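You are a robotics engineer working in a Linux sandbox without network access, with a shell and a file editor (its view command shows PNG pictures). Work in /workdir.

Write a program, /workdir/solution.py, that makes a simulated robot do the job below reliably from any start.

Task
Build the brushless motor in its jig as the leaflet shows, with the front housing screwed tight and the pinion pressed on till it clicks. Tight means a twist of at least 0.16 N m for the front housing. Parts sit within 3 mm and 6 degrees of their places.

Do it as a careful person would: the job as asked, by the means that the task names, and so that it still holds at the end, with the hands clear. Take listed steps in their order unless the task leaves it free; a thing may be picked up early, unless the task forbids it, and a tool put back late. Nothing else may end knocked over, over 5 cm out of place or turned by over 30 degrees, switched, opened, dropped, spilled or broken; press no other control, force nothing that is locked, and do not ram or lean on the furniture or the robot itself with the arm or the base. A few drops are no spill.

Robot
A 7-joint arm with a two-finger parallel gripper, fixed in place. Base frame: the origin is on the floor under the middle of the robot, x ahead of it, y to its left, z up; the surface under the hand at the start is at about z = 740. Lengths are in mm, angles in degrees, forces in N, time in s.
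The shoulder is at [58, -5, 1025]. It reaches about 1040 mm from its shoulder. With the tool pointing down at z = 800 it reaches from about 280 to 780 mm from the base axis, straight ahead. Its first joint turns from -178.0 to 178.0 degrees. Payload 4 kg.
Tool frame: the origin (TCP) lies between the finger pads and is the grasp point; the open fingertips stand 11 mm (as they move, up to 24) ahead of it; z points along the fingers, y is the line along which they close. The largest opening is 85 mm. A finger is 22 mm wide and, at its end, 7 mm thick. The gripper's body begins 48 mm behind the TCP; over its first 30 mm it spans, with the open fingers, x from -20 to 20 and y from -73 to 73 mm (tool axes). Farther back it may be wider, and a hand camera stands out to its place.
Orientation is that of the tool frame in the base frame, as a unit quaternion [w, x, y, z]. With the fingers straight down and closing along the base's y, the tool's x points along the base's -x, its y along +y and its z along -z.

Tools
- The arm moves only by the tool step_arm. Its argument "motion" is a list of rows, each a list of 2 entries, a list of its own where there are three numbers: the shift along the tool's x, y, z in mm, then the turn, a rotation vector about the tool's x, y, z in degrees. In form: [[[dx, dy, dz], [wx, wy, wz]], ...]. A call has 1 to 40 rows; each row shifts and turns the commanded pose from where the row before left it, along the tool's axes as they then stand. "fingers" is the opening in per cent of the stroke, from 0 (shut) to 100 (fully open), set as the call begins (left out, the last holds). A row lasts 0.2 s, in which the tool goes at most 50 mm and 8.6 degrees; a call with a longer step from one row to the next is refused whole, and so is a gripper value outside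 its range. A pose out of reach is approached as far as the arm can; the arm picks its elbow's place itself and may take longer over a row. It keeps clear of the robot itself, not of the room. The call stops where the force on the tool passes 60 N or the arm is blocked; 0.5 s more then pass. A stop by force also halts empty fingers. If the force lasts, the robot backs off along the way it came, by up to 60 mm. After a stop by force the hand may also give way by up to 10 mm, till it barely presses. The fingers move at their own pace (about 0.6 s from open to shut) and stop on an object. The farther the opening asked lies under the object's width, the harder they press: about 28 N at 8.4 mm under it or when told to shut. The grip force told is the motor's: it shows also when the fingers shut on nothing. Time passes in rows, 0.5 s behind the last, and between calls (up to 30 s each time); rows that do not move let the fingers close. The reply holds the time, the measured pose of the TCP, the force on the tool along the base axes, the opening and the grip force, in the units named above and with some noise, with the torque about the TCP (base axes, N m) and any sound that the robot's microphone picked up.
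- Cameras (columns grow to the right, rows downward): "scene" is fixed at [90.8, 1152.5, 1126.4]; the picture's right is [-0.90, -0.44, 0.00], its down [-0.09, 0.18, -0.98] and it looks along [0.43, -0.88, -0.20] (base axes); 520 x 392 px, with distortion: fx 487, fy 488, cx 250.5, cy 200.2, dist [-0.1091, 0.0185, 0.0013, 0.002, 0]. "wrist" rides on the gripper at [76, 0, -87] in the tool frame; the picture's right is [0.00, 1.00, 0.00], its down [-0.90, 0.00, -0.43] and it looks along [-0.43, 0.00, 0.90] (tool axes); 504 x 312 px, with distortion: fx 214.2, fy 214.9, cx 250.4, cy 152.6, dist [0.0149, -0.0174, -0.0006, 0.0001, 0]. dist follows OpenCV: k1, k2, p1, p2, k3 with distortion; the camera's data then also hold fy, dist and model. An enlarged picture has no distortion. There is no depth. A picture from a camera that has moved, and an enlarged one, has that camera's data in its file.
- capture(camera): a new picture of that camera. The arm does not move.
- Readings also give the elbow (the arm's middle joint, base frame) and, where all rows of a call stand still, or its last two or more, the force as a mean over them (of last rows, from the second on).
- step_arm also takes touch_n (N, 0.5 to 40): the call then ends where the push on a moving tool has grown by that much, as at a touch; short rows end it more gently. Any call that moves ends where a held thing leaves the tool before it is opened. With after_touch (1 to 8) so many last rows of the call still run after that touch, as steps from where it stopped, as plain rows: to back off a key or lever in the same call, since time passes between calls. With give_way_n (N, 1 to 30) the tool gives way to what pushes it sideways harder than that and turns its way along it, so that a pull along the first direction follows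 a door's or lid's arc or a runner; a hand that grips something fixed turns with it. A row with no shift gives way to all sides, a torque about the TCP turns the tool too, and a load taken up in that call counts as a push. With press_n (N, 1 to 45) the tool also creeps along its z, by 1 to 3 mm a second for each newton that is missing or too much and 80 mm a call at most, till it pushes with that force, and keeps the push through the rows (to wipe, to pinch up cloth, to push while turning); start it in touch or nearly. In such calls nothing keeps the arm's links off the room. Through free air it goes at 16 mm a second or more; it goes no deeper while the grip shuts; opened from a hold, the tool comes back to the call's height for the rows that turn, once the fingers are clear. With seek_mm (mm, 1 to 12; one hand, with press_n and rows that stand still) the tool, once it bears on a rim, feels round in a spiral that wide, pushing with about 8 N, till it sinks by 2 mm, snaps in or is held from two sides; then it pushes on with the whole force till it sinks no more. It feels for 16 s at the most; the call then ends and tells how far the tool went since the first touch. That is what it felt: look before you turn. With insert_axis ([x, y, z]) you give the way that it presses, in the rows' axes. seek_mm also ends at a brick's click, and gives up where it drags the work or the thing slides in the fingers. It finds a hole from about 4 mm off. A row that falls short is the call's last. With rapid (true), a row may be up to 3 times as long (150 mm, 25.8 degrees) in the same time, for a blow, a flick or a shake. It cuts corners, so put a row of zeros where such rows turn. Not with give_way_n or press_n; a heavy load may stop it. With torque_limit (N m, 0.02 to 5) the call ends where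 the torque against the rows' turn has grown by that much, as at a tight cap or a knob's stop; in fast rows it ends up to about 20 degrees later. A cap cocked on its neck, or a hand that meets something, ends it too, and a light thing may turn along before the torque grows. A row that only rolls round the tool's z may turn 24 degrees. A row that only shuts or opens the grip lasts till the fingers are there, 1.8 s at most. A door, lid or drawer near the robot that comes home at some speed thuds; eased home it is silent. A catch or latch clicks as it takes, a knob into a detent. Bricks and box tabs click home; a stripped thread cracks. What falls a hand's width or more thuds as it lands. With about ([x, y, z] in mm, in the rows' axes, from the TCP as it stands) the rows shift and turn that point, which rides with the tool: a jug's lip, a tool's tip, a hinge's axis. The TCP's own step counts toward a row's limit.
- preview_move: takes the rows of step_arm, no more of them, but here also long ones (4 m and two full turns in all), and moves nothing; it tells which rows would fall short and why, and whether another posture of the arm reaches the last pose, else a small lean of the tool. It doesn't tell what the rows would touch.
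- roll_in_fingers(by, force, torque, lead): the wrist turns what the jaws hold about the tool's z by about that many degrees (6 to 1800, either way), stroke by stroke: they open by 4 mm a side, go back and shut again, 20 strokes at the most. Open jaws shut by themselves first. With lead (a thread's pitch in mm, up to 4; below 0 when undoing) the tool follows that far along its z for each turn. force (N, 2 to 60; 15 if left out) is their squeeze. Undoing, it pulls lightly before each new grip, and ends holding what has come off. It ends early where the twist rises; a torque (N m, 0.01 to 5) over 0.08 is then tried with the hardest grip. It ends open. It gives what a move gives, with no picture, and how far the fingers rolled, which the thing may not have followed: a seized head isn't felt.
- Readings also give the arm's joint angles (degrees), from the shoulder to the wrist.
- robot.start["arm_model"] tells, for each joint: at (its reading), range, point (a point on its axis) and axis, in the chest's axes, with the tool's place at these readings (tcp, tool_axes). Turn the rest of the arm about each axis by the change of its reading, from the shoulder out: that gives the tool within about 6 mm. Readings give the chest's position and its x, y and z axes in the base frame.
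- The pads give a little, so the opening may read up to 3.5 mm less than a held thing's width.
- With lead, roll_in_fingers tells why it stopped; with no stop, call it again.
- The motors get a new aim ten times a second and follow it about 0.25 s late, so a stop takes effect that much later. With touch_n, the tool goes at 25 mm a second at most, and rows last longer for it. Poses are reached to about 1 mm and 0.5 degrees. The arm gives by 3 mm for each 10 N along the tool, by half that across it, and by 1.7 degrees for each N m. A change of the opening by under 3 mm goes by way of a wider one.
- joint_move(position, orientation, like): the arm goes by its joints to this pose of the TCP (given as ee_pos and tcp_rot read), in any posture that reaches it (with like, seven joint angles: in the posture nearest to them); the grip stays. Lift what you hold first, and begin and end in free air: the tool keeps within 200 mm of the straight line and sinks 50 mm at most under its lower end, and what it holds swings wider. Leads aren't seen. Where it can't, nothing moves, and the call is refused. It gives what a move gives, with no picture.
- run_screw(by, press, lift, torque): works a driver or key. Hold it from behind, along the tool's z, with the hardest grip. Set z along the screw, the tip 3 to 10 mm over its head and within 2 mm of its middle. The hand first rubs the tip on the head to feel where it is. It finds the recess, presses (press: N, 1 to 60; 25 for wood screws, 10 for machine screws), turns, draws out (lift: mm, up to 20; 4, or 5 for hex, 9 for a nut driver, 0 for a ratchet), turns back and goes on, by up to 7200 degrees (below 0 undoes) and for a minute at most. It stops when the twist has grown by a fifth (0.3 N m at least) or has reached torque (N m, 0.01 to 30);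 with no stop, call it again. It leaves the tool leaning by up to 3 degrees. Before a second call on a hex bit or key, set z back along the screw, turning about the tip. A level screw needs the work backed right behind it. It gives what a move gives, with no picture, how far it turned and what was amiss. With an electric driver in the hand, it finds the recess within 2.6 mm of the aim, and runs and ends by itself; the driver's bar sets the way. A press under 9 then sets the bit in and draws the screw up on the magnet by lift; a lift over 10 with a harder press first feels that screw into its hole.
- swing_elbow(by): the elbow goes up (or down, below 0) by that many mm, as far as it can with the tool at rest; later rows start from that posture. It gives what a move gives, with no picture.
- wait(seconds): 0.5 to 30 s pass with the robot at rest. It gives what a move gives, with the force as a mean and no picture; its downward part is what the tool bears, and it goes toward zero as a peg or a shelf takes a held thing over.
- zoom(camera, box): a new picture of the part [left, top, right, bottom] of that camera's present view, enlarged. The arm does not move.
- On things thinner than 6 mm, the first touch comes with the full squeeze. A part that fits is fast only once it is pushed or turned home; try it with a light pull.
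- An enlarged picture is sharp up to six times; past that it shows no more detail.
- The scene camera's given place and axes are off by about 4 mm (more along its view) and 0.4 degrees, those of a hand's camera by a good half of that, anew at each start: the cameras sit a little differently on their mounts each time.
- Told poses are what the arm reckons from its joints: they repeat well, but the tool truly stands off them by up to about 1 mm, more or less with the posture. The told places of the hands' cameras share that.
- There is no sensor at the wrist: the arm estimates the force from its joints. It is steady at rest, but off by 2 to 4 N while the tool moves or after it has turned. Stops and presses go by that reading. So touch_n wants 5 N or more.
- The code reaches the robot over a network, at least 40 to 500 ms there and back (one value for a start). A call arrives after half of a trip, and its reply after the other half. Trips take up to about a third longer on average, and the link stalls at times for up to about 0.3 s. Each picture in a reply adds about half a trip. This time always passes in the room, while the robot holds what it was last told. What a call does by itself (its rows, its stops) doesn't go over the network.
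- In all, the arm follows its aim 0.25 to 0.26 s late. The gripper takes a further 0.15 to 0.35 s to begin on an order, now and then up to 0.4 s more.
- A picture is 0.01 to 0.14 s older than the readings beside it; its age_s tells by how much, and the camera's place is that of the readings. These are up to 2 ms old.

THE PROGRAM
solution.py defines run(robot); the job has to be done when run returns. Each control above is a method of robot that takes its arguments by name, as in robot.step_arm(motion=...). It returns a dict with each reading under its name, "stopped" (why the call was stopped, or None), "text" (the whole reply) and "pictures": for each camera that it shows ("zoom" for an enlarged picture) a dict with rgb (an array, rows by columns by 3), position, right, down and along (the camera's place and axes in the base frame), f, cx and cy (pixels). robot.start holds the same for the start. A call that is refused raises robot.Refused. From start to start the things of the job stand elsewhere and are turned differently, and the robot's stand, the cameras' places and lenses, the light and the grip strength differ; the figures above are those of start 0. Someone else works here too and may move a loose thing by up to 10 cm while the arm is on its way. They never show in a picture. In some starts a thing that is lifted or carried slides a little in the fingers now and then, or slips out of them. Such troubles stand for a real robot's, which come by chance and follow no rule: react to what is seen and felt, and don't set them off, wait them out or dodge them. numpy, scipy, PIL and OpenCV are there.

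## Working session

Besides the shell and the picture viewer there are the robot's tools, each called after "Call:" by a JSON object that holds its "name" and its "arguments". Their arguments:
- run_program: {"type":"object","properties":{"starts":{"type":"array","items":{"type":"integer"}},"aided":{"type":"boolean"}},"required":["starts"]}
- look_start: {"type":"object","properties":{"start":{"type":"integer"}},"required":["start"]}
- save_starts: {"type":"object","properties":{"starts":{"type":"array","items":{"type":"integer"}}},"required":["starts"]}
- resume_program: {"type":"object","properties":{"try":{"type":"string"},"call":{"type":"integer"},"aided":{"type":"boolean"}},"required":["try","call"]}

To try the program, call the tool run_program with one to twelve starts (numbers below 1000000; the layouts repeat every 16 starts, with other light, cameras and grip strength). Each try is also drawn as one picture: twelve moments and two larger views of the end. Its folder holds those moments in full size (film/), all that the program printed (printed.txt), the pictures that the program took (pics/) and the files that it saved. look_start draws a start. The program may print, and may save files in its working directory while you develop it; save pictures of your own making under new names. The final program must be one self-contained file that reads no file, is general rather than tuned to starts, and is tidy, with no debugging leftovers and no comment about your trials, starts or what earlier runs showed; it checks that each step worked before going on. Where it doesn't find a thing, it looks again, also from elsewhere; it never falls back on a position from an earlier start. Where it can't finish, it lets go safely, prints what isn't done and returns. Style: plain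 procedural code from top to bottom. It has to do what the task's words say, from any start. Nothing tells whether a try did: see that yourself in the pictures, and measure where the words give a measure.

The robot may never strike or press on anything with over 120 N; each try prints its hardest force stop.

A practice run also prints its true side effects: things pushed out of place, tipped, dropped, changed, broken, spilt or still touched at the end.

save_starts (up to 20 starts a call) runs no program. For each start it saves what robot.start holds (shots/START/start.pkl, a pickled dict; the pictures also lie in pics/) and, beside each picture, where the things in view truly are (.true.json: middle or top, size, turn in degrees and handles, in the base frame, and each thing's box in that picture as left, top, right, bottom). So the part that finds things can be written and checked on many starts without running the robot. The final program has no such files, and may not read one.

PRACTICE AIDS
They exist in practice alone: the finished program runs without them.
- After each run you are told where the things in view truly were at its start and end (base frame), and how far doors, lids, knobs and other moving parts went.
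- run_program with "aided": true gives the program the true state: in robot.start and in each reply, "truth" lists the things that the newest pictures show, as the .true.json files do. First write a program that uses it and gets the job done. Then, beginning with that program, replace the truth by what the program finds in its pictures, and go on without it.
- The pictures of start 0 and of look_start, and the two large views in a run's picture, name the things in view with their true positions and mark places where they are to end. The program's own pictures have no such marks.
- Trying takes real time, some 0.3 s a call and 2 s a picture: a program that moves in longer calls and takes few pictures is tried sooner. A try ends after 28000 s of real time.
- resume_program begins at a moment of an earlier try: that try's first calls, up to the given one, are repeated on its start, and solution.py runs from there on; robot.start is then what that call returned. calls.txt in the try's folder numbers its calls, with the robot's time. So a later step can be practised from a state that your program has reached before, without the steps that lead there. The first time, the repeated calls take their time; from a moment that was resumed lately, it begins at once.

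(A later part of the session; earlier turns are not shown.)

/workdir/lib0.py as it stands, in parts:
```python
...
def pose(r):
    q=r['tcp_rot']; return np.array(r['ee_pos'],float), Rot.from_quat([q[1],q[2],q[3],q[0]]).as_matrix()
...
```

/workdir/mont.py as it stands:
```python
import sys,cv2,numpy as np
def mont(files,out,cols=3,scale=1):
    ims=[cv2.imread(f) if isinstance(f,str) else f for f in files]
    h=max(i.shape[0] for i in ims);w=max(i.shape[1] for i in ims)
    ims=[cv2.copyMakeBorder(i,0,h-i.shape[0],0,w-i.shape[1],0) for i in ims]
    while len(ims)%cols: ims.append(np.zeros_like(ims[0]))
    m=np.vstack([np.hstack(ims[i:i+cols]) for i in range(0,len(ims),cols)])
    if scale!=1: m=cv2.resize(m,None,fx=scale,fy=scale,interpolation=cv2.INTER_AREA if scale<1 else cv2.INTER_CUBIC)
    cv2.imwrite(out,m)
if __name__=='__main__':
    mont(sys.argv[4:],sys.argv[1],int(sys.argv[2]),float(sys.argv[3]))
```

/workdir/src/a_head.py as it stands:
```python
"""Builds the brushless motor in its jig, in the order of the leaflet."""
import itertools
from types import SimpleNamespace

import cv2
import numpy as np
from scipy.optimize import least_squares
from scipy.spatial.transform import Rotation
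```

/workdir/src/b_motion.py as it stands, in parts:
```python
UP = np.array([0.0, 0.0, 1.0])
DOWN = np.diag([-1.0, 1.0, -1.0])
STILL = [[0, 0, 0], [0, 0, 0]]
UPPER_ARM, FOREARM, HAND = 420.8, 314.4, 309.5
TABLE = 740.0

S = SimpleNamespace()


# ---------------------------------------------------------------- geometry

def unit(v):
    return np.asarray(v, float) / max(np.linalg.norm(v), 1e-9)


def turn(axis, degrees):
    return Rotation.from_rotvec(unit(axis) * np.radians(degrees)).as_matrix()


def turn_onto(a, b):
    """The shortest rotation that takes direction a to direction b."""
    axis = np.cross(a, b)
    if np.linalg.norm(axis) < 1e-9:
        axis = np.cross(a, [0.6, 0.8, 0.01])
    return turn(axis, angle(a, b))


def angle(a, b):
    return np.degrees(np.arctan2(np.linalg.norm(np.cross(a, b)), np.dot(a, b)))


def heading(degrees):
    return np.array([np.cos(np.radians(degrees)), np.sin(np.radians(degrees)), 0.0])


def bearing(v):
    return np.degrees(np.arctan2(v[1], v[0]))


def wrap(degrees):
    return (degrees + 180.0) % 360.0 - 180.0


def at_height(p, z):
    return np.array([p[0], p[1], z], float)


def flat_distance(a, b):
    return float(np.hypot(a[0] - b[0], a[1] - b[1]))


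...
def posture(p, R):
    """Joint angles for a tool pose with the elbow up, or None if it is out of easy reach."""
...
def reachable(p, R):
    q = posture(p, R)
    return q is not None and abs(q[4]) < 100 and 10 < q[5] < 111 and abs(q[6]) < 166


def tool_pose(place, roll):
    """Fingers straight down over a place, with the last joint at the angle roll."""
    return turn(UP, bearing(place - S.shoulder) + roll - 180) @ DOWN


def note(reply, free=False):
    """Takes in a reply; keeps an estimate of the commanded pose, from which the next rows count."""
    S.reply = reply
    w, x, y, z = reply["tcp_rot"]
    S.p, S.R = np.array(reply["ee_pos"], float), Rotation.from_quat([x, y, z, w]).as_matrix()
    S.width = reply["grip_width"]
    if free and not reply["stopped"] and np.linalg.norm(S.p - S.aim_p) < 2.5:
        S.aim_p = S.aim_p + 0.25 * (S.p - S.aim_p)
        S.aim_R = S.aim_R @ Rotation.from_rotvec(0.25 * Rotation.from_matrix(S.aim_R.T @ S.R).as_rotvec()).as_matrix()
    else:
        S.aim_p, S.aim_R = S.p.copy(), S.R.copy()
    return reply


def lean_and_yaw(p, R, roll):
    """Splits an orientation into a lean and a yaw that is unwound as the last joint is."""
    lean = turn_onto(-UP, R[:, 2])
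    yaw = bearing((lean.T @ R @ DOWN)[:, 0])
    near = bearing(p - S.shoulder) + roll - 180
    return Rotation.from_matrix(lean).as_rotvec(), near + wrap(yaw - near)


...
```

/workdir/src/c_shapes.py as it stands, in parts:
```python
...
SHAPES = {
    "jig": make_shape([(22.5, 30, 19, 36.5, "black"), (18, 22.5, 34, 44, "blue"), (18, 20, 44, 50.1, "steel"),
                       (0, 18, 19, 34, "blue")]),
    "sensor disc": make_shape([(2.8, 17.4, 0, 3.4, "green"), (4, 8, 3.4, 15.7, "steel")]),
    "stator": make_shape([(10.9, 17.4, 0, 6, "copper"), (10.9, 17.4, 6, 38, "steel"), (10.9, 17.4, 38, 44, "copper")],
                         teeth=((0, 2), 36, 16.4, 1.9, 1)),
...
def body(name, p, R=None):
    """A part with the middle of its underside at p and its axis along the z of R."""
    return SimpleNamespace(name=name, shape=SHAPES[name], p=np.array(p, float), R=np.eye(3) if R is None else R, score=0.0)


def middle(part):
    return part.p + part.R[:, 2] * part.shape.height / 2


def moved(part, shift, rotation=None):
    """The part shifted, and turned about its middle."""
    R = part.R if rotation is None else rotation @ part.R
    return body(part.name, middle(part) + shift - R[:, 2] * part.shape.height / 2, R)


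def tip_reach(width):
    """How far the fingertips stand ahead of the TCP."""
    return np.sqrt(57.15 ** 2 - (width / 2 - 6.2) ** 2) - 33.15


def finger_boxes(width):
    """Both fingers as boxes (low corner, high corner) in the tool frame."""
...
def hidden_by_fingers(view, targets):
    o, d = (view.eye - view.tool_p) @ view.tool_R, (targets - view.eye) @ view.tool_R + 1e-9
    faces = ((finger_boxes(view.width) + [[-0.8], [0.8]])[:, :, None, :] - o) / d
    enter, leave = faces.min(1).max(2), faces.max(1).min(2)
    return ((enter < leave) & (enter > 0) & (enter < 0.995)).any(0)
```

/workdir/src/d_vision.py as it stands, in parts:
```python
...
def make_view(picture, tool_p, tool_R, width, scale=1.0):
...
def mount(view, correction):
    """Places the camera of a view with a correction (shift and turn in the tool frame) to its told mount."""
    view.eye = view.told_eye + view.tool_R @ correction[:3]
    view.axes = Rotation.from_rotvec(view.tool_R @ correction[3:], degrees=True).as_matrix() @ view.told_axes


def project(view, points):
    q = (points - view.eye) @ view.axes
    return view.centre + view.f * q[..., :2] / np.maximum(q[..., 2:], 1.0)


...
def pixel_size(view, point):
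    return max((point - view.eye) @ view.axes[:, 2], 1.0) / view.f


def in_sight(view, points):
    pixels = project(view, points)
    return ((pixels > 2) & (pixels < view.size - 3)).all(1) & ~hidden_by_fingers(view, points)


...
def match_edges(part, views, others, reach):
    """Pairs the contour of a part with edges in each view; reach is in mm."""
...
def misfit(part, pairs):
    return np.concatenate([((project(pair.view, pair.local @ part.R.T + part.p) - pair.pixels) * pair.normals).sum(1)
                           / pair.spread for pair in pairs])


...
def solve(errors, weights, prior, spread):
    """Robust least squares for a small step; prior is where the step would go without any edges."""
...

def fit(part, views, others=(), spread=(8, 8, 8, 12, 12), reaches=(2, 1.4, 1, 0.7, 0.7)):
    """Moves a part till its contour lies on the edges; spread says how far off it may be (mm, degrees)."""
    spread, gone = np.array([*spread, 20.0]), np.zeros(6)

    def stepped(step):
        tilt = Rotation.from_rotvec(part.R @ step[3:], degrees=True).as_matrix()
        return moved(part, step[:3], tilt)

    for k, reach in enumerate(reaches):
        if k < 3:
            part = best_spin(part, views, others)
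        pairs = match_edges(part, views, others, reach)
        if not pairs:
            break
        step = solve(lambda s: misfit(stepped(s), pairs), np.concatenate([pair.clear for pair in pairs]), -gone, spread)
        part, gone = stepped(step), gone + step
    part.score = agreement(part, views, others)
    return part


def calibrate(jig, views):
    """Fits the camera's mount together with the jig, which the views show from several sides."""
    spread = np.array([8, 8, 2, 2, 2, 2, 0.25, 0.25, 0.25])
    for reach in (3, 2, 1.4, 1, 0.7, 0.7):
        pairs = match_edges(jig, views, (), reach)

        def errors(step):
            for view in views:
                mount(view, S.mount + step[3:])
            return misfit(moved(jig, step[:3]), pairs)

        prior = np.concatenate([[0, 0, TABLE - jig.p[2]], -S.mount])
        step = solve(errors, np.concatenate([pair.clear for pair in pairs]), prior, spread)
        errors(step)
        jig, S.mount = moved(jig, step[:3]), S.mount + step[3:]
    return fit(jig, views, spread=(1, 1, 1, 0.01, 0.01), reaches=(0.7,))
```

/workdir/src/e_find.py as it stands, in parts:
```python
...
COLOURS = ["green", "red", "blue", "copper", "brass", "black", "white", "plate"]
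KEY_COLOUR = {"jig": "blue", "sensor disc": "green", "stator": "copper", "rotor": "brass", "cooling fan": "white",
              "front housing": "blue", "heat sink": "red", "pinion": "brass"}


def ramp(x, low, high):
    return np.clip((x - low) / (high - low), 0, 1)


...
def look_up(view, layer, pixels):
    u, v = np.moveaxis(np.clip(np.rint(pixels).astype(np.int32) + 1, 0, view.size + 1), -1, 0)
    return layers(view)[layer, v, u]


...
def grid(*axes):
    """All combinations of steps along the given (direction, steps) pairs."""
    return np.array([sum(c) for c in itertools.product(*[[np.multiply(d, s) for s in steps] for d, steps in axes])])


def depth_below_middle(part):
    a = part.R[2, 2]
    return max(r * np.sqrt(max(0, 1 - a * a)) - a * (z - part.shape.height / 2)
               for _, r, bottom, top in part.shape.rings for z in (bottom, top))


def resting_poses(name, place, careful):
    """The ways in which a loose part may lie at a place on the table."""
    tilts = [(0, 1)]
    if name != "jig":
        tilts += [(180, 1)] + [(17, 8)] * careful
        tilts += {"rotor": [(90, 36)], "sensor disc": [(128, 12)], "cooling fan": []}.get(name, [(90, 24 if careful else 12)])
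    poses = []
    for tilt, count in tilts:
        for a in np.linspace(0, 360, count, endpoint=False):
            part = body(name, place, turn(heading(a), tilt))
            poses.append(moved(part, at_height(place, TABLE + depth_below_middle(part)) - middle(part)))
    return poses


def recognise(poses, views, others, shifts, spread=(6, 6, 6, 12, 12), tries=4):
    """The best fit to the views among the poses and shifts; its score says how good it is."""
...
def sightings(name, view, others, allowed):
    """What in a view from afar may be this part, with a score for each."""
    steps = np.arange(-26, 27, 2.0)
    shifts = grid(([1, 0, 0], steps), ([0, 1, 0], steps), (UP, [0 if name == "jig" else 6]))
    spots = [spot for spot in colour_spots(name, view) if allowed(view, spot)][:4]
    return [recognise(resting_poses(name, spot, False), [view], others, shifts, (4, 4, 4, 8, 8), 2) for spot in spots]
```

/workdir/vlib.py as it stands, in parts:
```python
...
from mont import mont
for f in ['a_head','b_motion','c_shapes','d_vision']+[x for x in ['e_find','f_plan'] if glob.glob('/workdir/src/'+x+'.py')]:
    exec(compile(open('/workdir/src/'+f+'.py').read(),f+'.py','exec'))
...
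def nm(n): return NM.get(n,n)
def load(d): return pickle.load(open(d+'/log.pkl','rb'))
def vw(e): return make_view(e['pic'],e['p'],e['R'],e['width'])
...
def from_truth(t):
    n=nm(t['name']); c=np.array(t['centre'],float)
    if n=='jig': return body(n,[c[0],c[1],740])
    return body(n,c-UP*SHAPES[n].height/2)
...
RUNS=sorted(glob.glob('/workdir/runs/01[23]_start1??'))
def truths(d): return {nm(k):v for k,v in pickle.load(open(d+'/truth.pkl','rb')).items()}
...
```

View /workdir/pics/a.png

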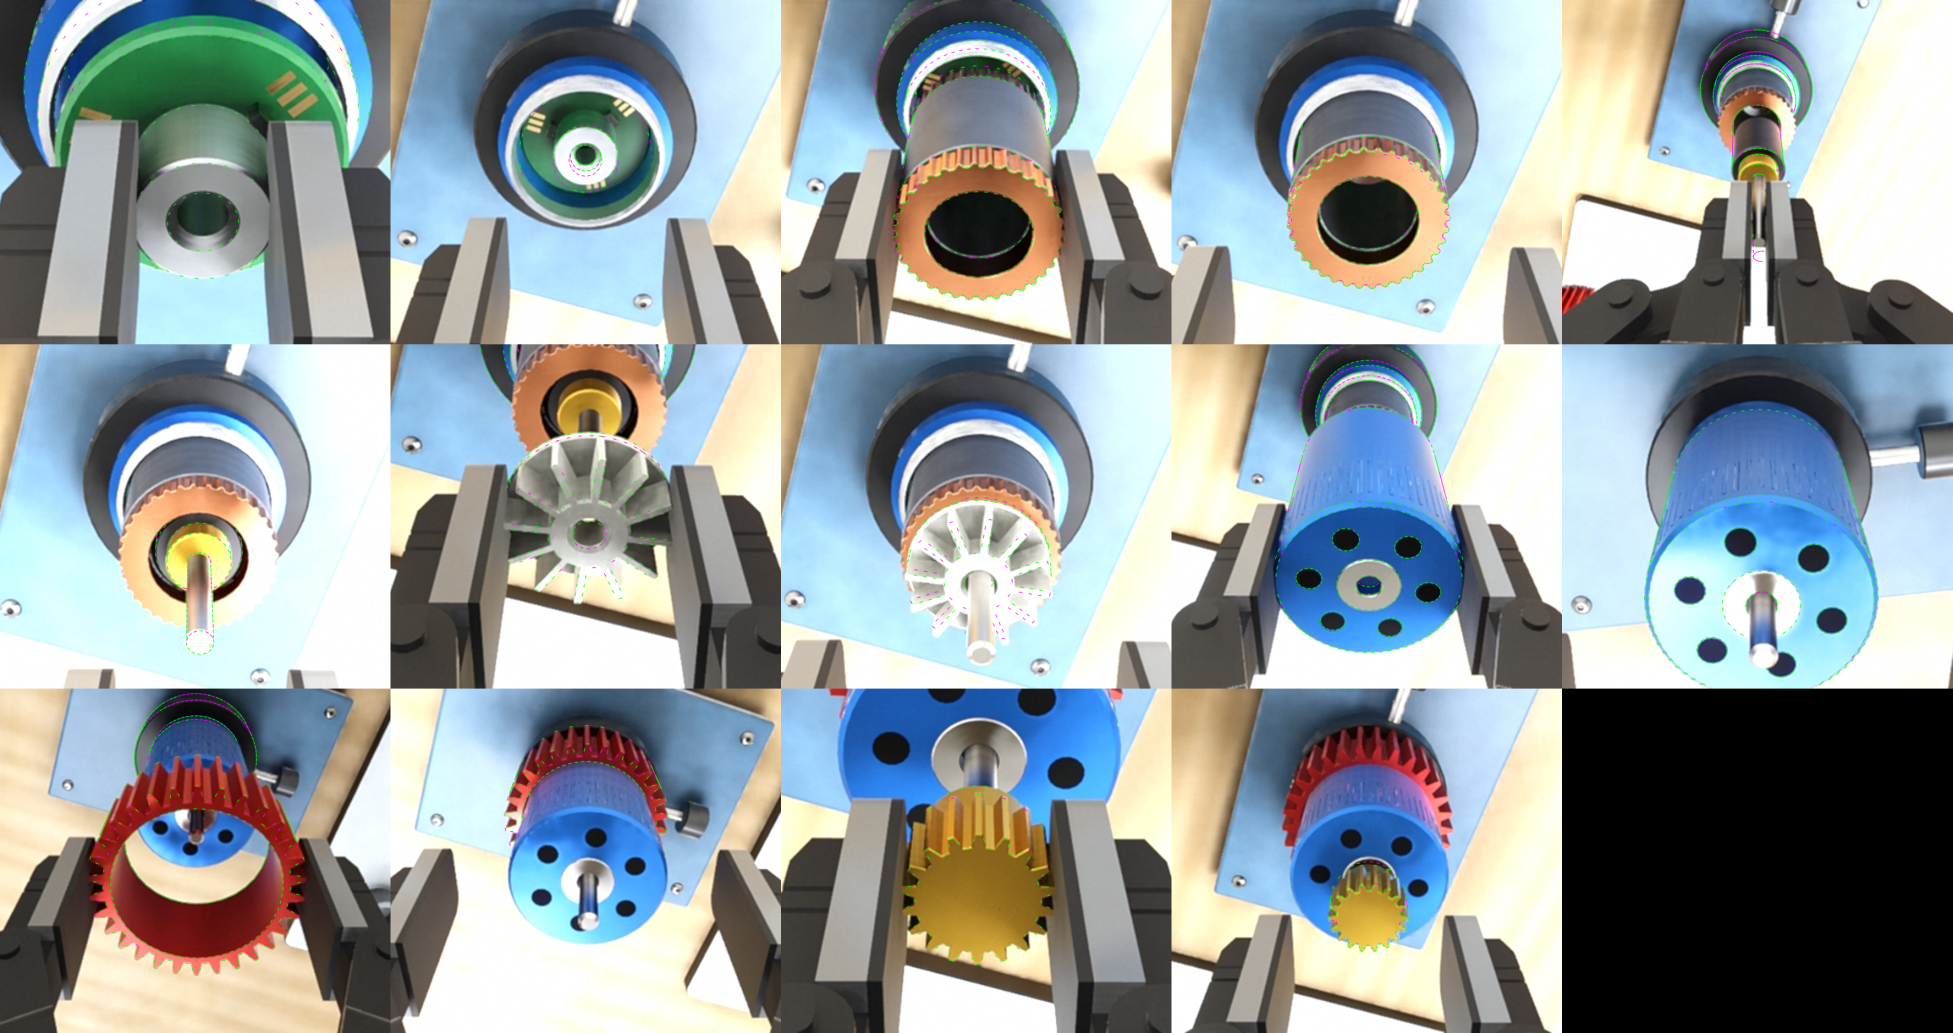

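```bash
cd /workdir; grep -o '\[[-0-9]*, [-0-9]*, [-0-9]*, [-0-9]*, [-0-9]*, [-0-9]*, [-0-9]*\]' runs/007_start1/printed.txt | head -24 | tr '\n' ' '; echo; grep -n -i 'roll\|housing' runs/009_start1/printed.txt | cut -c1-420 | tail -14; echo; cut -c1-260 runs/011_start1/printed.txt | tail -30
```

```text
[17, 38, 0, 69, 0, 72, -120] [18, 46, 1, 79, -1, 56, -119] [7, 48, -20, 78, 18, 57, -52] [12, 47, -11, 78, 10, 56, -47] [2, 50, -30, 78, 26, 59, 21] [10, 47, -15, 78, 13, 56, 31] [-1, 51, -35, 78, 30, 60, 99] [16, 46, -2, 78, 1, 56, 119] [16, 41, -3, 74, 2, 65, 118] [32, 42, 27, 75, -20, 67, 14] [29, 42, 21, 74, -15, 66, 11] [42, 48, 49, 75, -36, 73, -95] [26, 41, 15, 74, -11, 66, -112] [37, 55, 5, 58, -4, 67, -88] [40, 55, 3, 59, -3, 66, -93] [23, 54, -17, 54, 15, 74, 86] [23, 57, -17, 58, 16, 68, 86] [32, 52, -6, 55, 5, 73, 88] [32, 56, -6, 58, 6, 67, 87] [50, 37, 16, 87, -12, 58, -80] [49, 41, 15, 90, -13, 51, -79] [55, 38, 16, 86, -12, 58, -86] [55, 42, 15, 89, -13, 51, -85] [30, 38, -8, 86, 6, 57, 91] 
52:   truth front housing ([606.0, 6.0, 776.0], 0, [748.0, 804.0], -4.0)
55:   truth front housing ([596.0, 169.0, 863.0], 0, [835.0, 891.0], 9.0)
58:   truth front housing ([595.0, 170.0, 817.0], 0, [789.0, 845.0], 9.0)
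59:roll 215.4 [595.2, 170.4, 842.4] [0.009, -0.063, 0.998, -0.003] F [-2.6, 4.9, 0.8] M [-0.53, -0.04, -0.21] w 66.7 0.0 [39, 49, 41, 80, -33, 62, -166]  ['mean force: [-2.31, 4.52, 1.05]', 'fingers rolled: 820.0', 'strokes: 6']
60:   truth front housing ([595.0, 170.0, 813.0], 0, [785.0, 841.0], -94.0)
61:roll 254.8 [594.4, 170.4, 842.0] [0.006, 0.998, -0.061, 0.007] F [1.6, -2.1, -2.1] M [0.26, 0.22, -0.05] w 66.1 0.1 [18, 45, 0, 79, 1, 56, -25] the twist at the wrist rose to the torque asked for ['mean force: [1.29, -1.65, -1.76]', 'fingers rolled: 245.0', 'strokes: 4', 'stopped: the twist at the wrist rose to the torque asked for']
62:   truth front housing ([595.0, 171.0, 812.0], 0, [784.0, 840.0], 9.0)
63:roll 268.2 [594.3, 170.3, 842.1] [0.004, 0.998, -0.063, 0.006] F [-0.8, -1.5, -1.0] M [0.21, -0.17, -0.02] w 66.7 0.1 [18, 45, 0, 79, 0, 56, -25] the twist at the wrist rose to the torque asked for ['mean force: [-0.72, -1.75, -0.28]', 'fingers rolled: 0.0', 'strokes: 2', 'stopped: the twist at the wrist rose to the torque asked for']
64:   truth front housing ([595.0, 171.0, 812.0], 0, [784.0, 840.0], 9.0)
66:   truth front housing ([595.0, 171.0, 812.0], 0, [784.0, 840.0], 9.0)

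free- Mz [-0.07, -0.09, -0.08, -0.11] -0.093 yaw 17.5 9.0 [784.0, 840.0] 62.1 None
grip Mz [-0.02, 0.01, 0.06, 0.07] 0.047 yaw 17.6 9.0 [784.0, 840.0] 44.4 None
undo Mz [-0.18, -0.19, -0.16] -0.175 yaw 21.3 11.0 [784.0, 840.0] 44.4 None
undo Mz [-0.31, -0.26, -0.23] -0.245 yaw 25.3 15.0 [784.0, 840.0] 44.4 None
undo Mz [-0.23, -0.22, -0.22] -0.22 yaw 29.3 19.0 [784.0, 840.0] 44.4 None
undo Mz [-0.18, -0.14, -0.13] -0.135 yaw 33.2 23.0 [784.0, 840.0] 44.4 None
undo Mz [-0.07, -0.03, -0.01, 0.0] -0.013 yaw 49.8 40.0 [784.0, 840.0] 44.4 None
do Mz [0.04, 0.01, 0.03] 0.02 yaw 46.9 37.0 [784.0, 840.0] 44.4 None
do Mz [0.04, 0.01, -0.02] -0.005 yaw 43.9 34.0 [784.0, 840.0] 44.4 None
do Mz [0.11, 0.12, 0.12] 0.12 yaw 41.0 31.0 [784.0, 840.0] 44.4 None
do Mz [0.09, 0.06, 0.03] 0.045 yaw 37.7 27.0 [784.0, 840.0] 44.4 None
do Mz [0.04, 0.01, 0.04] 0.025 yaw 34.9 25.0 [784.0, 840.0] 44.4 None
do Mz [0.28, 0.27, 0.26] 0.265 yaw 32.2 22.0 [784.0, 840.0] 44.4 None
do Mz [0.16, 0.12, 0.11] 0.115 yaw 29.0 19.0 [784.0, 840.0] 44.4 None
do Mz [0.12, 0.14, 0.13] 0.135 yaw 26.1 16.0 [784.0, 840.0] 44.4 None
do Mz [0.09, 0.07, 0.09] 0.08 yaw 23.2 13.0 [784.0, 840.0] 44.4 None
do Mz [0.17, 0.16, 0.18] 0.17 yaw 20.3 10.0 [784.0, 840.0] 44.4 None
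do Mz [0.45, 0.47, 0.51] 0.49 yaw 17.5 9.0 [784.0, 840.0] 44.4 None
do Mz [0.3, 0.28, 0.33] 0.305 yaw 14.4 9.0 [784.0, 840.0] 44.7 None
do Mz [0.29, 0.25, 0.23] 0.24 yaw 11.4 9.0 [784.0, 840.0] 44.7 None
do Mz [0.29, 0.31, 0.31] 0.31 yaw 8.3 9.0 [784.0, 840.0] 44.7 None
do Mz [0.21, 0.21, 0.21] 0.21 yaw 5.0 9.0 [784.0, 840.0] 44.7 None
do Mz [0.22, 0.19, 0.17] 0.18 yaw 1.8 9.0 [784.0, 840.0] 44.4 None
do Mz [0.16, 0.11, 0.12] 0.115 yaw -1.0 9.0 [784.0, 840.0] 44.4 None
do Mz [0.31, 0.35, 0.33] 0.34 yaw -3.4 9.0 [784.0, 840.0] 44.4 None
do Mz [0.32, 0.34, 0.3] 0.32 yaw -6.7 9.0 [784.0, 840.0] 44.7 None
do Mz [0.25, 0.22, 0.19] 0.205 yaw -9.8 9.0 [784.0, 840.0] 44.7 None
do Mz [0.21, 0.19, 0.19] 0.19 yaw -12.7 9.0 [784.0, 840.0] 44.7 None
do Mz [0.2, 0.16, 0.15] 0.155 yaw -15.9 9.0 [784.0, 840.0] 44.7 None
 380.9 [594.9, 170.1, 840.9] [0.0, 0.99, -0.138, 0.002] F [1.6, -1.3, -1.4] M [0.31, 0.14, 0.15] w 44.7 29.4 [22, 45, 7, 78, -6, 57, -29]  ['mean force: [1.59, -1.45, -1.51]']
```

```bash
cd /workdir; python - <<'E'
import cv2,sys
sys.path.insert(0,'.')
from mont import mont
ims=[cv2.imread('runs/010_start1/film/'+f) for f in ['00_0s.png','01_19s.png','02_43s.png','08_284s.png']]
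print(ims[0].shape)
import glob
print(glob.glob('runs/00[3-8]_start1/pics/*scene*.png')[:10], len(glob.glob('runs/0*/pics/*zoom*.png')))
mont(ims,'pics/a.png',2,1.4)
E
```

```text
(400, 640, 3)
['runs/007_start1/pics/000_scene.png', 'runs/005_start1/pics/000_scene.png', 'runs/008_start1/pics/000_scene.png', 'runs/006_start1/pics/000_scene.png', 'runs/003_start1/pics/000_scene.png'] 593
```

View /workdir/pics/a.png

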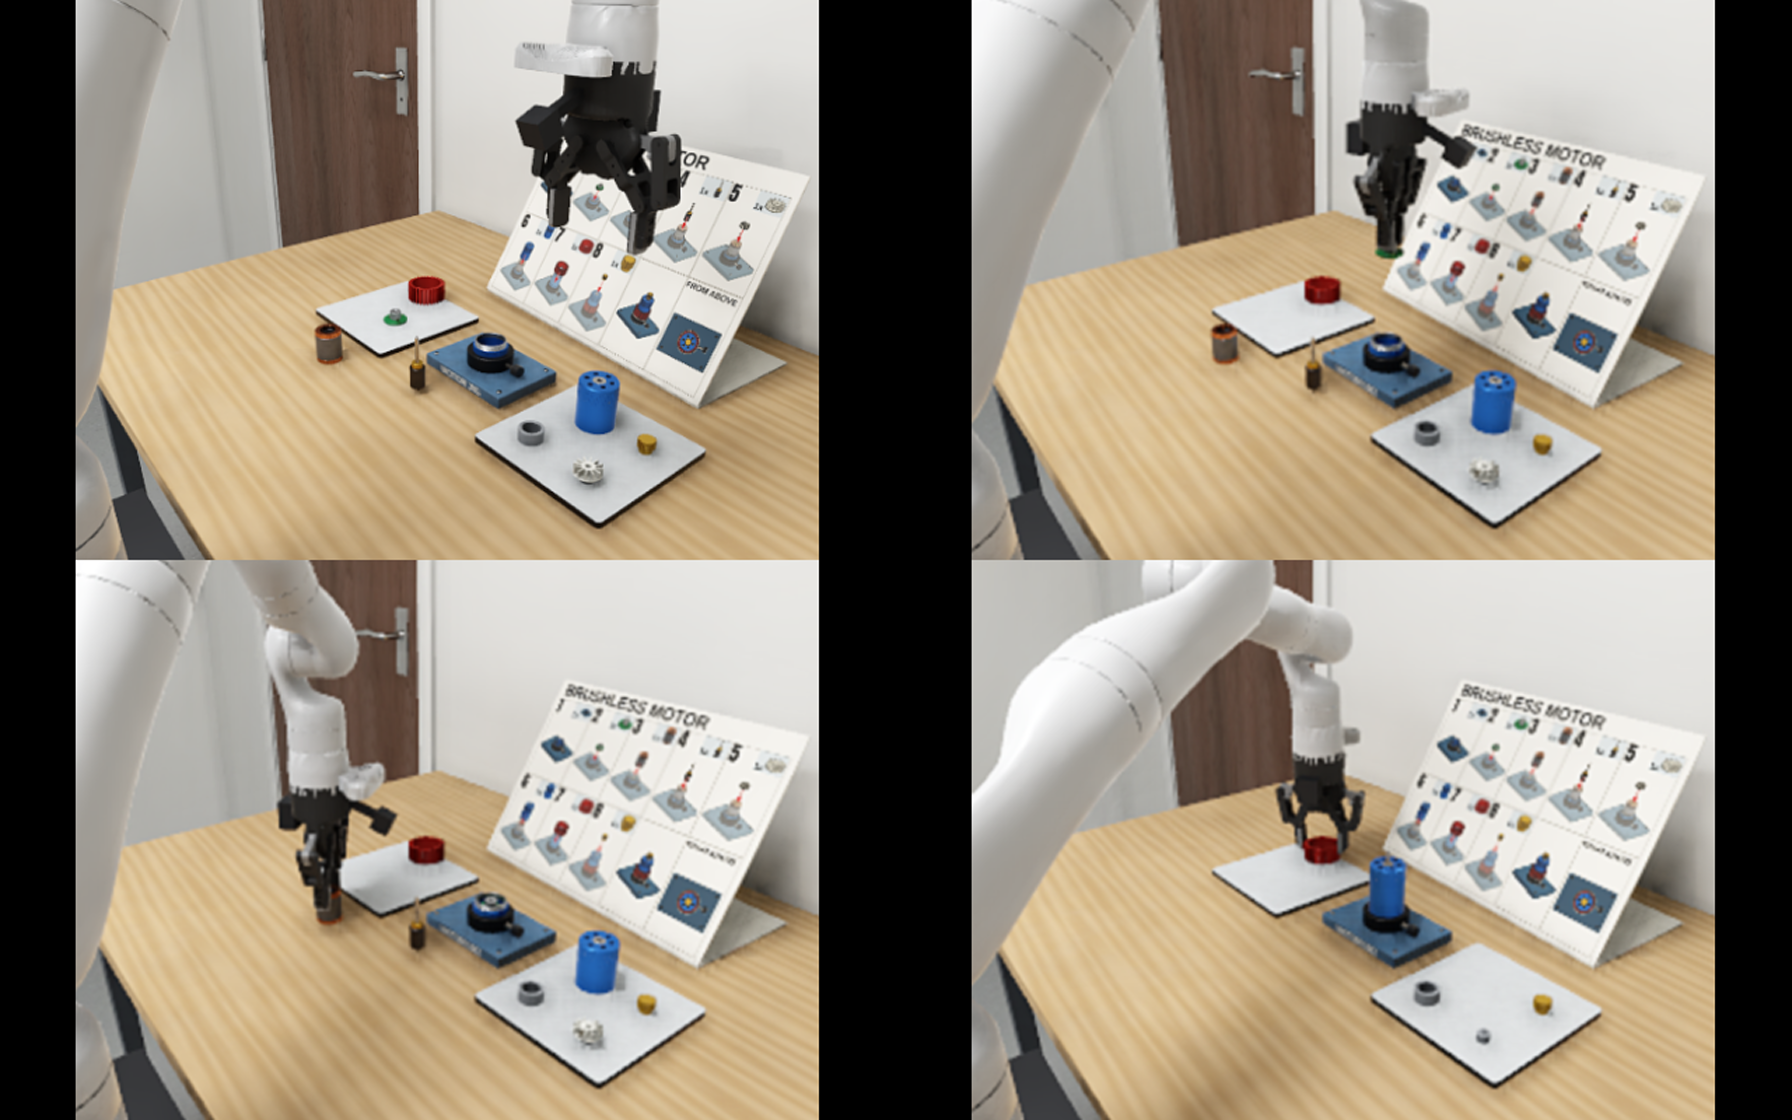

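```bash
cd /workdir; python - <<'E'
s=open('src/b_motion.py').read()
a=s.index('def lean_and_yaw')
s=s[:a]+'''def lean_and_yaw(p, R):
    """Splits an orientation into a lean and a yaw that is unwound as the last joint is."""
    lean = turn_onto(-UP, R[:, 2])
    yaw, out = bearing((lean.T @ R @ DOWN)[:, 0]), bearing(p - S.shoulder)
    q = posture(within_reach(p, R), R)
    near = out - 180 + (wrap(yaw - out + 180) if q is None else q[6])
    return Rotation.from_matrix(lean).as_rotvec(degrees=True), near + wrap(yaw - near)


def within_reach(p, R):
    """The place p, drawn toward the shoulder as far as the arm's length needs."""
    wrist = p - HAND * R[:, 2] - S.shoulder
    over = np.hypot(*wrist[:2]) - np.sqrt(max((UPPER_ARM + FOREARM - 12) ** 2 - wrist[2] ** 2, 0))
    return p - max(over, 0) * heading(bearing(wrist))


def between(start, end, step, lean_step, yaw_step):
    """Poses on a straight line that keep the last joint off its stop."""
    (lean0, yaw0), (lean1, yaw1) = lean_and_yaw(*start), lean_and_yaw(*end)
    if abs(wrap(yaw1 - yaw0)) < 10:
        yaw1 = yaw0 + wrap(yaw1 - yaw0)
    n = np.ceil(max(1, np.linalg.norm(end[0] - start[0]) / step, np.linalg.norm(lean1 - lean0) / lean_step,
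                    abs(yaw1 - yaw0) / yaw_step))
    return [(start[0] + t * (end[0] - start[0]),
             Rotation.from_rotvec(lean0 + t * (lean1 - lean0), degrees=True).as_matrix()
             @ turn(UP, yaw0 + t * (yaw1 - yaw0)) @ DOWN) for t in np.arange(1, n + 1) / n]


def move(p, R=None, step=25.0, **options):
    """Moves the tool on a straight line; returns False if it was stopped on the way."""
    p, R = np.array(p, float), S.aim_R if R is None else R
    poses = between((S.aim_p, S.aim_R), (p, R), step, min(5, step), min(6, 2 * step))
    for first in range(0, len(poses), 40):
        rows = []
        for p1, R1 in poses[first:first + 40]:
            shift = S.aim_R.T @ (p1 - S.aim_p)
            twist = Rotation.from_matrix(S.aim_R.T @ R1).as_rotvec(degrees=True)
            rows.append([shift.tolist(), twist.tolist()])
            S.aim_p, S.aim_R = p1, R1
        if note(S.robot.step_arm(motion=rows, **options), free=True)["stopped"]:
            return False
    return np.linalg.norm(S.p - p) < 4


def jump(p, R):
    """Goes to a pose by the joints, with the elbow up; returns False if it didn't get there."""
    q = posture(p, R)
    if q is None:
        return move(p, R)
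    try:
        S.aim_p, S.aim_R = p, R
        quaternion = np.roll(Rotation.from_matrix(R).as_quat(), 1)
        note(S.robot.joint_move(position=p.tolist(), orientation=quaternion.tolist(), like=q.tolist()), free=True)
    except S.robot.Refused:
        S.aim_p, S.aim_R = S.p, S.R
        return move(p, R)
    return not S.reply["stopped"] and np.linalg.norm(S.p - p) < 4


def settle(p, R=None):
    """Goes to a pose close by and takes out what the joints' friction leaves over."""
    R = S.aim_R if R is None else R
    move(p, R, step=6)
    for _ in range(4):
        if flat_distance(S.p, p) < 0.3 or S.reply["stopped"]:
            break
        move(S.aim_p + 0.7 * at_height(p - S.p, 0), R)


def set_fingers(width):
    note(S.robot.step_arm(motion=[STILL] * 3, fingers=float(np.clip(width / 0.85, 0, 100))), free=True)


'''
s=s.replace('''    S.width = reply["grip_width"]
''','''    S.width = reply["grip_width"]
    S.sounds += " ".join(line for line in reply["text"].splitlines() if line.startswith("heard"))
''')
s=s.replace('''S = SimpleNamespace()
''','''S = SimpleNamespace()


class Again(Exception):
    """A step went wrong in a way that a new look and a new try may mend."""


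class Stuck(Exception):
    """The job can't be carried on."""
''')
open('src/b_motion.py','w').write(s)

s=open('src/d_vision.py').read()
s=s.replace('''def fit(part, views, others=(), spread=(8, 8, 8, 12, 12), reaches=(2, 1.4, 1, 0.7, 0.7)):
    """Moves a part till its contour lies on the edges; spread says how far off it may be (mm, degrees)."""''','''def fit(part, views, others, spread, reaches=(2, 1.4, 1, 0.7, 0.7), axes=np.eye(3)):
    """Moves a part till its contour lies on the edges; spread says how far it may shift along the axes and tilt."""''')
s=s.replace('return moved(part, step[:3], tilt)','return moved(part, axes @ step[:3], tilt)')
a=s.index('def calibrate(')
s=s[:a]+'''def calibrate(sights, views):
    """Fits the camera's mount together with the jig, from how each view alone places the jig."""
    rows = np.concatenate([np.hstack([np.eye(3)[:, :2], -view.tool_R]) for view in views])
    x = np.linalg.lstsq(rows, np.concatenate([sight.p - TABLE * UP for sight in sights]), rcond=None)[0]
    jig, spread = body("jig", at_height(x, TABLE)), np.array([8, 8, 0.5, 2.5, 2.5, 2.5, 0.1, 0.1, 0.1])
    S.mount = S.mount + [*x[2:], 0, 0, 0]

    def errors(step):
        for view in views:
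            mount(view, S.mount + step[3:])
        return misfit(moved(jig, step[:3]), pairs)

    for reach in (1, 0.7, 0.7):
        for view in views:
            mount(view, S.mount)
        pairs = match_edges(jig, views, (), reach)
        step = solve(errors, np.concatenate([pair.clear for pair in pairs]),
                     np.array([0, 0, TABLE - jig.p[2], *-S.mount]), spread)
        jig, S.mount = moved(jig, step[:3]), S.mount + step[3:]
    return jig


'''
open('src/d_vision.py','w').write(s)

s=open('src/e_find.py').read()
s=s.replace('''def resting_poses(name, place, careful):
    """The ways in which a loose part may lie at a place on the table."""''','''def resting_poses(name, place, careful):
    """The ways in which a loose part may lie on a surface at a place."""''')
s=s.replace('at_height(place, TABLE + depth_below_middle(part)) - middle(part)','place + depth_below_middle(part) * UP - middle(part)')
s=s.replace('''    return [recognise(resting_poses(name, spot, False), [view], others, shifts, (4, 4, 4, 8, 8), 2) for spot in spots]
''','''    return [recognise(resting_poses(name, at_height(spot, TABLE), False), [view], others, shifts, (4, 4, 4, 8, 8), 2)
            for spot in spots]


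def colour_at(views, colour, points):
    """How much of a colour the views show at each of the points; nan where none shows it."""
    total, count = np.zeros(len(points)), np.zeros(len(points))
    for view in views:
        seen = in_sight(view, points)
        total += seen * look_up(view, 8 + COLOURS.index(colour), project(view, points))
        count += seen
    return total / np.where(count, count, np.nan)


def contrast(views, colour, inside, outside):
    return np.nansum(colour_at(views, colour, inside) - colour_at(views, colour, outside)) / len(inside)


def plate_axes(jig, views):
    """The axes of the jig's plate: x across it and away from the robot, y along it."""
    t = np.linspace(-1, 1, 21)
    border = np.concatenate([np.stack([*pair, 0 * t], 1) for s in (-1, 1) for pair in ((t, s + 0 * t), (s + 0 * t, t))])
    out = bearing(jig.p - S.shoulder)

    def fits(R):
        inside, outside = ((border * (PLATE + rim) + PLATE[2] * UP) @ R.T + jig.p for rim in (-3, 5))
        return contrast(views, "plate", inside, outside)

    return max((turn(UP, out + a) for a in np.arange(-90, 90, 1.5)), key=fits)


def leaflet_foot(jig, axes, views):
    """A point on the line where the leaflet meets the table behind the jig, and the leaflet's axes."""
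    def fits(foot):
        line = foot[0] + np.linspace(-170, 170, 60)[:, None] * foot[1][:, 1]
        return contrast(views, "white", line + 4 * foot[1] @ [0.47, 0, 0.88], line - 4 * foot[1][:, 0])

    return max(((jig.p + d * axes[:, 0], turn(UP, a) @ axes) for d in np.arange(120, 230, 3.0)
                for a in np.arange(-10, 11, 2.0)), key=fits)
''')
s=s.replace('''def ramp(''','''PLATE = np.array([50.0, 70.0, 19.0])


def ramp(''').replace('"pinion": "brass"}\n\n\nPLATE','"pinion": "brass"}\nPLATE')
open('src/e_find.py','w').write(s)
E
cat > src/f_plan.py <<'E'
# ---------------------------------------------------------------- keeping clear

HAND_BOXES = np.array([[[-20, -50, -78], [20, 50, -48]], [[-38, -45, -160], [38, 45, -78]],
                       [[55, -18, -125], [100, 18, -78]], [[-62, -20, -125], [-30, 20, -75]],
                       [[30, -46, -180], [85, 46, -150]], [[-48, -48, -350], [48, 48, -150]]], float)
BOX_CORNERS = np.array(list(itertools.product((0, 1), repeat=3)))


def surface(part):
    """Points a few millimetres apart on the outside of a part."""
    points = []
    for inner, outer, bottom, top in part.shape.rings:
        a = np.linspace(0, 2 * np.pi, int(4 + 1.3 * outer), endpoint=False)
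        circle = np.stack([np.cos(a), np.sin(a), 0 * a], 1)
        points += [outer * circle + z * UP for z in np.linspace(bottom, top, int((top - bottom) / 6) + 2)]
        points += [r * circle + z * UP for r in np.arange(inner, outer - 3, 7) for z in (bottom, top)]
    return np.concatenate(points) @ part.R.T + part.p


def obstacles(skip=None):
    """Points on all that stands on the table: the jig with its plate and knob, the parts, and what was bumped into."""
    plate = grid(([1, 0, 0], np.linspace(-1, 1, 15) * PLATE[0]), ([0, 1, 0], np.linspace(-1, 1, 21) * PLATE[1]),
                 (UP, [PLATE[2]]))
    knob = grid(([1, 0, 0], [-8, 0, 8]), ([0, 1, 0], [-64, -56, -48, -40, 40, 48, 56, 64]), (UP, [38]))
    things = [surface(part) for name, part in S.things.items() if name != skip]
    return np.concatenate([np.concatenate([plate, knob]) @ S.jig_axes.T + S.things["jig"].p, *things, *S.bumps])


def leaflet_gap(points):
    foot, axes = S.leaflet
    x, y, z = ((points - foot) @ axes).T
    return np.maximum(0.47 * z - 0.88 * x, np.maximum(abs(y) - 240, z - 275))


def clearance(p, R, width, points, floor, held=None):
    """The least gap from the hand, and from a part held in it, to the points, the leaflet and the floor."""
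    boxes = np.concatenate([finger_boxes(width), HAND_BOXES])
    corners = (boxes[:, :1] + BOX_CORNERS * (boxes[:, 1:] - boxes[:, :1])).reshape(-1, 3) @ R.T + p
    gap = min(leaflet_gap(corners).min(), corners[:, 2].min() - floor, corners[64:, 2].min() - TABLE - 9)
    local = (points[((points > corners.min(0) - 90) & (points < corners.max(0) + 90)).all(1)] - p) @ R
    near = local[(local[:, 2] < 45) & (abs(local[:, :2] - [20, 0]) < 100).all(1)]
    if len(near):
        outside = np.maximum(boxes[:, :1] - near, near - boxes[:, 1:])
        gap = min(gap, (np.linalg.norm(np.maximum(outside, 0), axis=2) + np.minimum(outside.max(2), 0)).min())
    if held is not None:
        part = from_tool(held, p, R)
        gap = min(gap, middle(part)[2] - depth_below_middle(part) - floor,
                  leaflet_gap(middle(part)[None])[0] - np.hypot(part.shape.radius, part.shape.height / 2))
        if len(local):
            q = (local - middle(held)) @ held.R
            gap = min(gap, np.maximum(np.hypot(q[:, 0], q[:, 1]) - held.shape.radius,
                                      abs(q[:, 2]) - held.shape.height / 2).min())
    return gap


def to_tool(part, p, R):
    return body(part.name, (part.p - p) @ R, R.T @ part.R)


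def from_tool(held, p, R):
    return body(held.name, p + R @ held.p, R @ held.R)


def strain(p, R):
    """A cost that grows as the arm nears its limits; infinite beyond them."""
    if not reachable(p, R):
        return np.inf
    q = posture(p, R)
    return sum(max(0, over) for over in ((abs(q[6]) - 135) / 4, (32 - q[3]) / 3, (q[5] - 100) / 2, (30 - q[5]) / 2,
                                         (abs(q[4]) - 60) / 5))


def travel(p, R):
    """Takes the hand to a pose in free air, over whatever stands between."""
    points, start = obstacles(S.held and S.held.name), (S.aim_p, S.aim_R)

    def gap(pose):
        return clearance(*pose, S.width, points, TABLE + 12, S.held)

    wanted, routes = min(14, gap(start) - 1, gap((p, R)) - 1), []
    for height in [None, *np.arange(max(start[0][2], p[2]), TABLE + 330, 15)]:
        over = [] if height is None else [(within_reach(at_height(q, height), Q), Q) for q, Q in (start, (p, R))]
        corners = [start, *over, (p, R)]
        legs = [between(a, b, 15, 6, 12) for a, b in zip(corners, corners[1:])]
        crossing = min(gap(pose) for pose in legs[len(legs) // 2])
        margin = min([crossing - 14] + [gap(pose) - wanted for leg in legs[::2] for pose in leg[:-1]])
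        routes.append((margin, corners))
        if margin >= 0:
            break
    corners = max(routes, key=lambda route: route[0])[1]
    for a, b in zip(corners, corners[1:]):
        if flat_distance(a[0], b[0]) < 25 and np.allclose(a[1], b[1], atol=0.05):
            arrived = np.linalg.norm(a[0] - b[0]) < 0.5 and b is not corners[-1] or move(*b)
        else:
            arrived = all(jump(within_reach(*pose), pose[1]) for pose in between(a, b, 140, 20, 360))
        check_hold()
        if not arrived:
            raise Again("the hand was stopped on its way")


def check_hold():
    if S.held is not None and S.width < S.held_width - 3:
        part = from_tool(S.held, S.p, S.R)
        S.held = None
        S.things[part.name] = resting_poses(part.name, at_height(middle(part), TABLE), False)[0]
        raise Again(f"the {part.name} slipped out of the fingers")


# ---------------------------------------------------------------- planning a grasp

def step(width, low, catches, release, seat, landmark, lean=15):
    """How a part goes in. It is gripped over width, with the fingertips at the height low above its underside.

    The other heights are those of its underside above the foot of the jig: where it may catch on the way down,
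    where it is let go and where it belongs. The landmark shows where to aim; the hand may lean by lean.
    """
    return SimpleNamespace(**locals())


STEPS = {
    "sensor disc": step(16, 9, [50], 42.5, 34, "jig"),
    "stator": step(35, 24, [50], 37, 38, "jig"),
    "rotor": step(5, 50, [76, 50], 43, 44, "stator", lean=62),
    "cooling fan": step(30, 0.5, [117.5], 84.5, 84, "stator"),
    "front housing": step(45, 32, [65, 50], 48, 44, "jig"),
    "heat sink": step(58, 14, [100], 39.5, 37, "front housing"),
    "pinion": step(20, 6, [117.5], 103, 104, "front housing"),
}
REVERSIBLE = ("stator", "heat sink")
LEANS = [0] + [s * a for a in (5, 10, 15, 22, 30, 38, 46, 54, 62, 75, 90, 105, 118, 126, 134, 142, 150) for s in (1, -1)]


def grips(part):
    """All tool poses that close on the sides of a part; lean is the angle between the fingers and its axis."""
    axis, job = part.R[:, 2], STEPS[part.name]
    floor = middle(part)[2] - depth_below_middle(part)
    level = unit(np.cross(UP, axis if angle(axis, UP) % 177 > 3 else part.p - S.shoulder))
    level = unit(level - axis * (level @ axis))
    widest = part.shape.rings[part.shape.rings[:, 1] == part.shape.radius]
    for y in (turn(axis, yaw) @ level for yaw in range(0, 360, 15)):
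        for lean in LEANS if abs(y[2]) < (0.4 if abs(axis[2]) > 0.7 else 0.05) else ():
            z = turn(y, lean) @ -axis
            if z[2] > -0.5:
                continue
            R, cos, sin = np.array([np.cross(y, z), y, z]).T, abs(z @ axis), abs(np.sin(np.radians(lean)))
            width, height = job.width, job.low + 9 * cos + 11 * sin
            if abs(lean) > 90:
                width, height = 2 * part.shape.radius, min(widest[:, 2:].mean(), 16)
            pad = part.p + height * axis
            back = max(0, floor + 1.2 - (pad[2] + 9 * z[2] - 11 * abs(R[2, 0]) - (width / 2 + 7) * abs(y[2]))) / -z[2]
            if back < 6 + 18 * sin * cos:
                yield SimpleNamespace(p=pad + z * (9 - back - tip_reach(width)), R=R, lean=lean, width=width, floor=floor)


def placings(held, base, tilt=0):
    """Tool poses, one for each yaw, that bring the underside of a held part to base, with its axis up but for tilt."""
    axis = held.R[:, 2]
    R = turn_onto(DOWN @ axis, UP) @ DOWN
    if tilt:
        R = turn(np.cross(R[:, 2], -UP), tilt) @ R
    for yaw in range(0, 360, 15):
        Q = turn(UP, bearing(base - S.shoulder) + yaw) @ R
        yield base - Q @ held.p, Q


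def best_placing(held, width, base, rise, points, floor, tilt=0):
    """The cheapest of the placings that can be reached from rise above, as (cost, p, R)."""
    options = [(np.inf, None, None)]
    for p, R in placings(held, base, tilt):
        cost = max(strain(p, R), strain(p + rise * UP, R))
        gap = clearance(p, R, min(85, width + 8), points, floor) if cost < np.inf else 0
        if gap > 0.3:
            roll = abs(posture(p, R)[6] - S.reply["joint angles"][6])
            options.append((cost + max(0, 12 - gap) + roll / 60, p, R))
    return min(options, key=lambda option: option[0])


def built():
    return [S.things[name] for name in ["jig", *S.done]]


def top_of_build():
    return max(part.p[2] + part.shape.height for part in built())


def placing_in_jig(held, width):
    job, jig = STEPS[held.name], S.things["jig"]
    base = jig.p + max(job.release, job.seat) * UP
    return best_placing(held, width, base, top_of_build() + 14 - base[2], obstacles(held.name), TABLE)


def tilt_when_set_down(held, width):
    """How far from upright a held part must stay for the hand to keep off the table, and its underside's height."""
    for tilt in range(0, 100, 4):
        p, R = next(placings(held, np.zeros(3), tilt))
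        part = from_tool(held, p, R)
        lift = depth_below_middle(part) - middle(part)[2]
        away = at_height(S.shoulder, TABLE + lift)
        if R[2, 2] < -0.5 and clearance(p + away, R, min(85, width + 8), np.zeros((0, 3)), TABLE - 2) > 2:
            return tilt, lift
    return np.inf, 0


def plan_grasp(part):
    """The best grip on a part; its "direct" says whether the part can go straight into the jig with it."""
    job, others, own = STEPS[part.name], obstacles(part.name), surface(part)
    onward, best = {}, None
    for grip in grips(part):
        slant = angle(grip.R[:, 2], -UP)
        grip.cost = max(strain(grip.p, grip.R), strain(grip.p + 30 * UP, grip.R)) + slant / 6 + (slant / 15) ** 2
        if grip.cost == np.inf:
            continue
        if grip.lean not in onward:
            held = to_tool(part, grip.p, grip.R)
            cost = placing_in_jig(held, grip.width)[0] if abs(grip.lean) <= job.lean else np.inf
            onward[grip.lean] = True, min(cost, 60) / 3 + abs(grip.lean) / 2
            if cost == np.inf:
                tilt = tilt_when_set_down(held, grip.width)[0]
                useful = part.name != "rotor" and (tilt < 20 or tilt < angle(part.R[:, 2], UP) - 60)
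                onward[grip.lean] = False, 40 + 2 * tilt + abs(grip.lean) / 6 if useful else np.inf
        grip.direct, cost = onward[grip.lean]
        grip.cost += cost + abs(posture(grip.p, grip.R)[6] - S.reply["joint angles"][6]) / 60
        if grip.cost >= (best.cost if best else np.inf):
            continue
        gaps = []
        for grip.opening in (min(85, grip.width + 16), grip.width + 8):
            way = [grip.p - back * grip.R[:, 2] for back in (0, 20, 45)]
            fits = min(clearance(p, grip.R, grip.opening, own, -np.inf) for p in way) > 0.5
            gaps.append(min(clearance(p, grip.R, grip.opening, others, -np.inf) for p in way) if fits else -1)
            if gaps[-1] > 5:
                break
        grip.cost += 2 * max(0, 12 - gaps[-1]) + 8 * max(0, 4 - gaps[-1]) + 4 * (len(gaps) - 1)
        if gaps[-1] > 0.5 and grip.cost < (best.cost if best else np.inf):
            best = grip
    return best


def free_spots(name, near):
    """Bare places on the table in front of the jig where a part can be stood, the nearest first."""
    points, room = obstacles(name), SHAPES[name].radius + 22
    patch = grid(([1, 0, 0], np.arange(-room, room, 2)), ([0, 1, 0], np.arange(-room, room, 2)))
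    spots = grid(([1, 0, 0], np.arange(-200, 41, 30)), ([0, 1, 0], np.arange(-330, 331, 30))) @ S.jig_axes.T
    for spot in sorted(spots + S.things["jig"].p, key=lambda spot: flat_distance(spot, near)):
        views = [view for view in S.survey if in_sight(view, spot + patch[::37]).all()]
        if views and 420 < flat_distance(spot, S.shoulder) < 640 and np.hypot(*(points - spot)[:, :2].T).min() > room + 15:
            pixels = project(views[-1], spot + patch)
            if (look_up(views[-1], np.arange(8)[:, None], pixels).max(0) > 0.4).mean() < 0.004:
                yield spot


E
cat > src/g_job.py <<'E'
# ---------------------------------------------------------------- looking

def picture_of_box(box):
    reply = S.robot.zoom(camera="wrist", box=[int(round(edge)) for edge in box])
    return make_view(reply["pictures"]["zoom"], S.p, S.R, S.width)


def picture_of(points, margin):
    """An enlarged picture from the hand's camera that takes in the points with a margin (mm) round them."""
    lens = S.lens
    camera = SimpleNamespace(eye=S.p + S.R @ lens.eye, axes=S.R @ lens.axes, f=lens.f, centre=lens.centre)
    pixels, pad = project(camera, points), margin / pixel_size(camera, points.mean(0))
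    low, high = pixels.min(0) - pad, pixels.max(0) + pad
    half = np.clip(((high - low) / lens.size).max(), 1 / 6, 1) * lens.size / 2
    centre = np.clip((low + high) / 2, half, lens.size - half)
    return picture_of_box([*(centre - half), *(centre + half)])


def look_down_on(point, height, inward=0, rolls=(-90, 90, -45, 45, 0)):
    """Holds the hand over a point, inward toward the robot, and at least height above it."""
    points, now = obstacles(), S.reply["joint angles"][6]
    out = heading(bearing(point - S.shoulder))
    options = []
    for rise, roll in itertools.product((0, 25, 50, 80, 120), rolls):
        R = tool_pose(point, roll)
        p = within_reach(point + (height + rise) * UP - 10 * R[:, 0] + 15 * out, R) - (15 + inward) * out
        short = max(0, 16 - clearance(p, R, S.width, points, TABLE + 12, S.held))
        options.append((strain(p, R) + 5 * short + rise / 6 + abs(roll - now) / 45, p, R))
    travel(*min(options, key=lambda option: option[0])[1:])


def look_twice(points, margin):
    """Two pictures of the points from places a hand's width apart."""
    centre, top, views = points.mean(0), points[:, 2].max(), []
    for inward in (0, 85)[::1 if flat_distance(S.p, centre) < 40 else -1]:
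        look_down_on(at_height(centre, top), max(60, TABLE + 130 - top), inward)
        views.append(picture_of(points, margin))
    return views


def survey_from(azimuth, radius=570):
    p = at_height(S.shoulder + radius * heading(azimuth), TABLE + 300)
    if "jig" in S.things:
        travel(p, tool_pose(p, -90))
    elif not jump(p, tool_pose(p, -90)):
        raise Stuck("the hand can't get over the table")
    S.survey.append(picture_of_box(np.tile(S.lens.size, 2) * [1 / 6, 0, 5 / 6, 2 / 3]))
    return S.survey[-1]


def on_the_table(view, spot):
    ray = spot + np.linspace(0, 0.8, 30)[:, None] * (view.eye - spot)
    return (300 < flat_distance(spot, S.shoulder) < 920 and not hidden_by_fingers(view, spot[None])[0]
            and (S.leaflet is None or leaflet_gap(ray).min() > -4))


def candidates(name, views):
    """Where a loose part may be, the likeliest first."""
    seen = [part for view in views for part in sightings(name, view, (), on_the_table) if part.score > 0.3]
    taken, found = [middle(part) for other, part in S.things.items() if other != name], []
    for part in sorted(seen, key=lambda part: -part.score):
        if all(flat_distance(middle(part), place) > 16 for place in taken):
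            taken.append(middle(part))
            found.append(part)
    return found


def find_jig():
    """Sweeps out from where the hand stands till the jig shows, then measures it and the camera's mount."""
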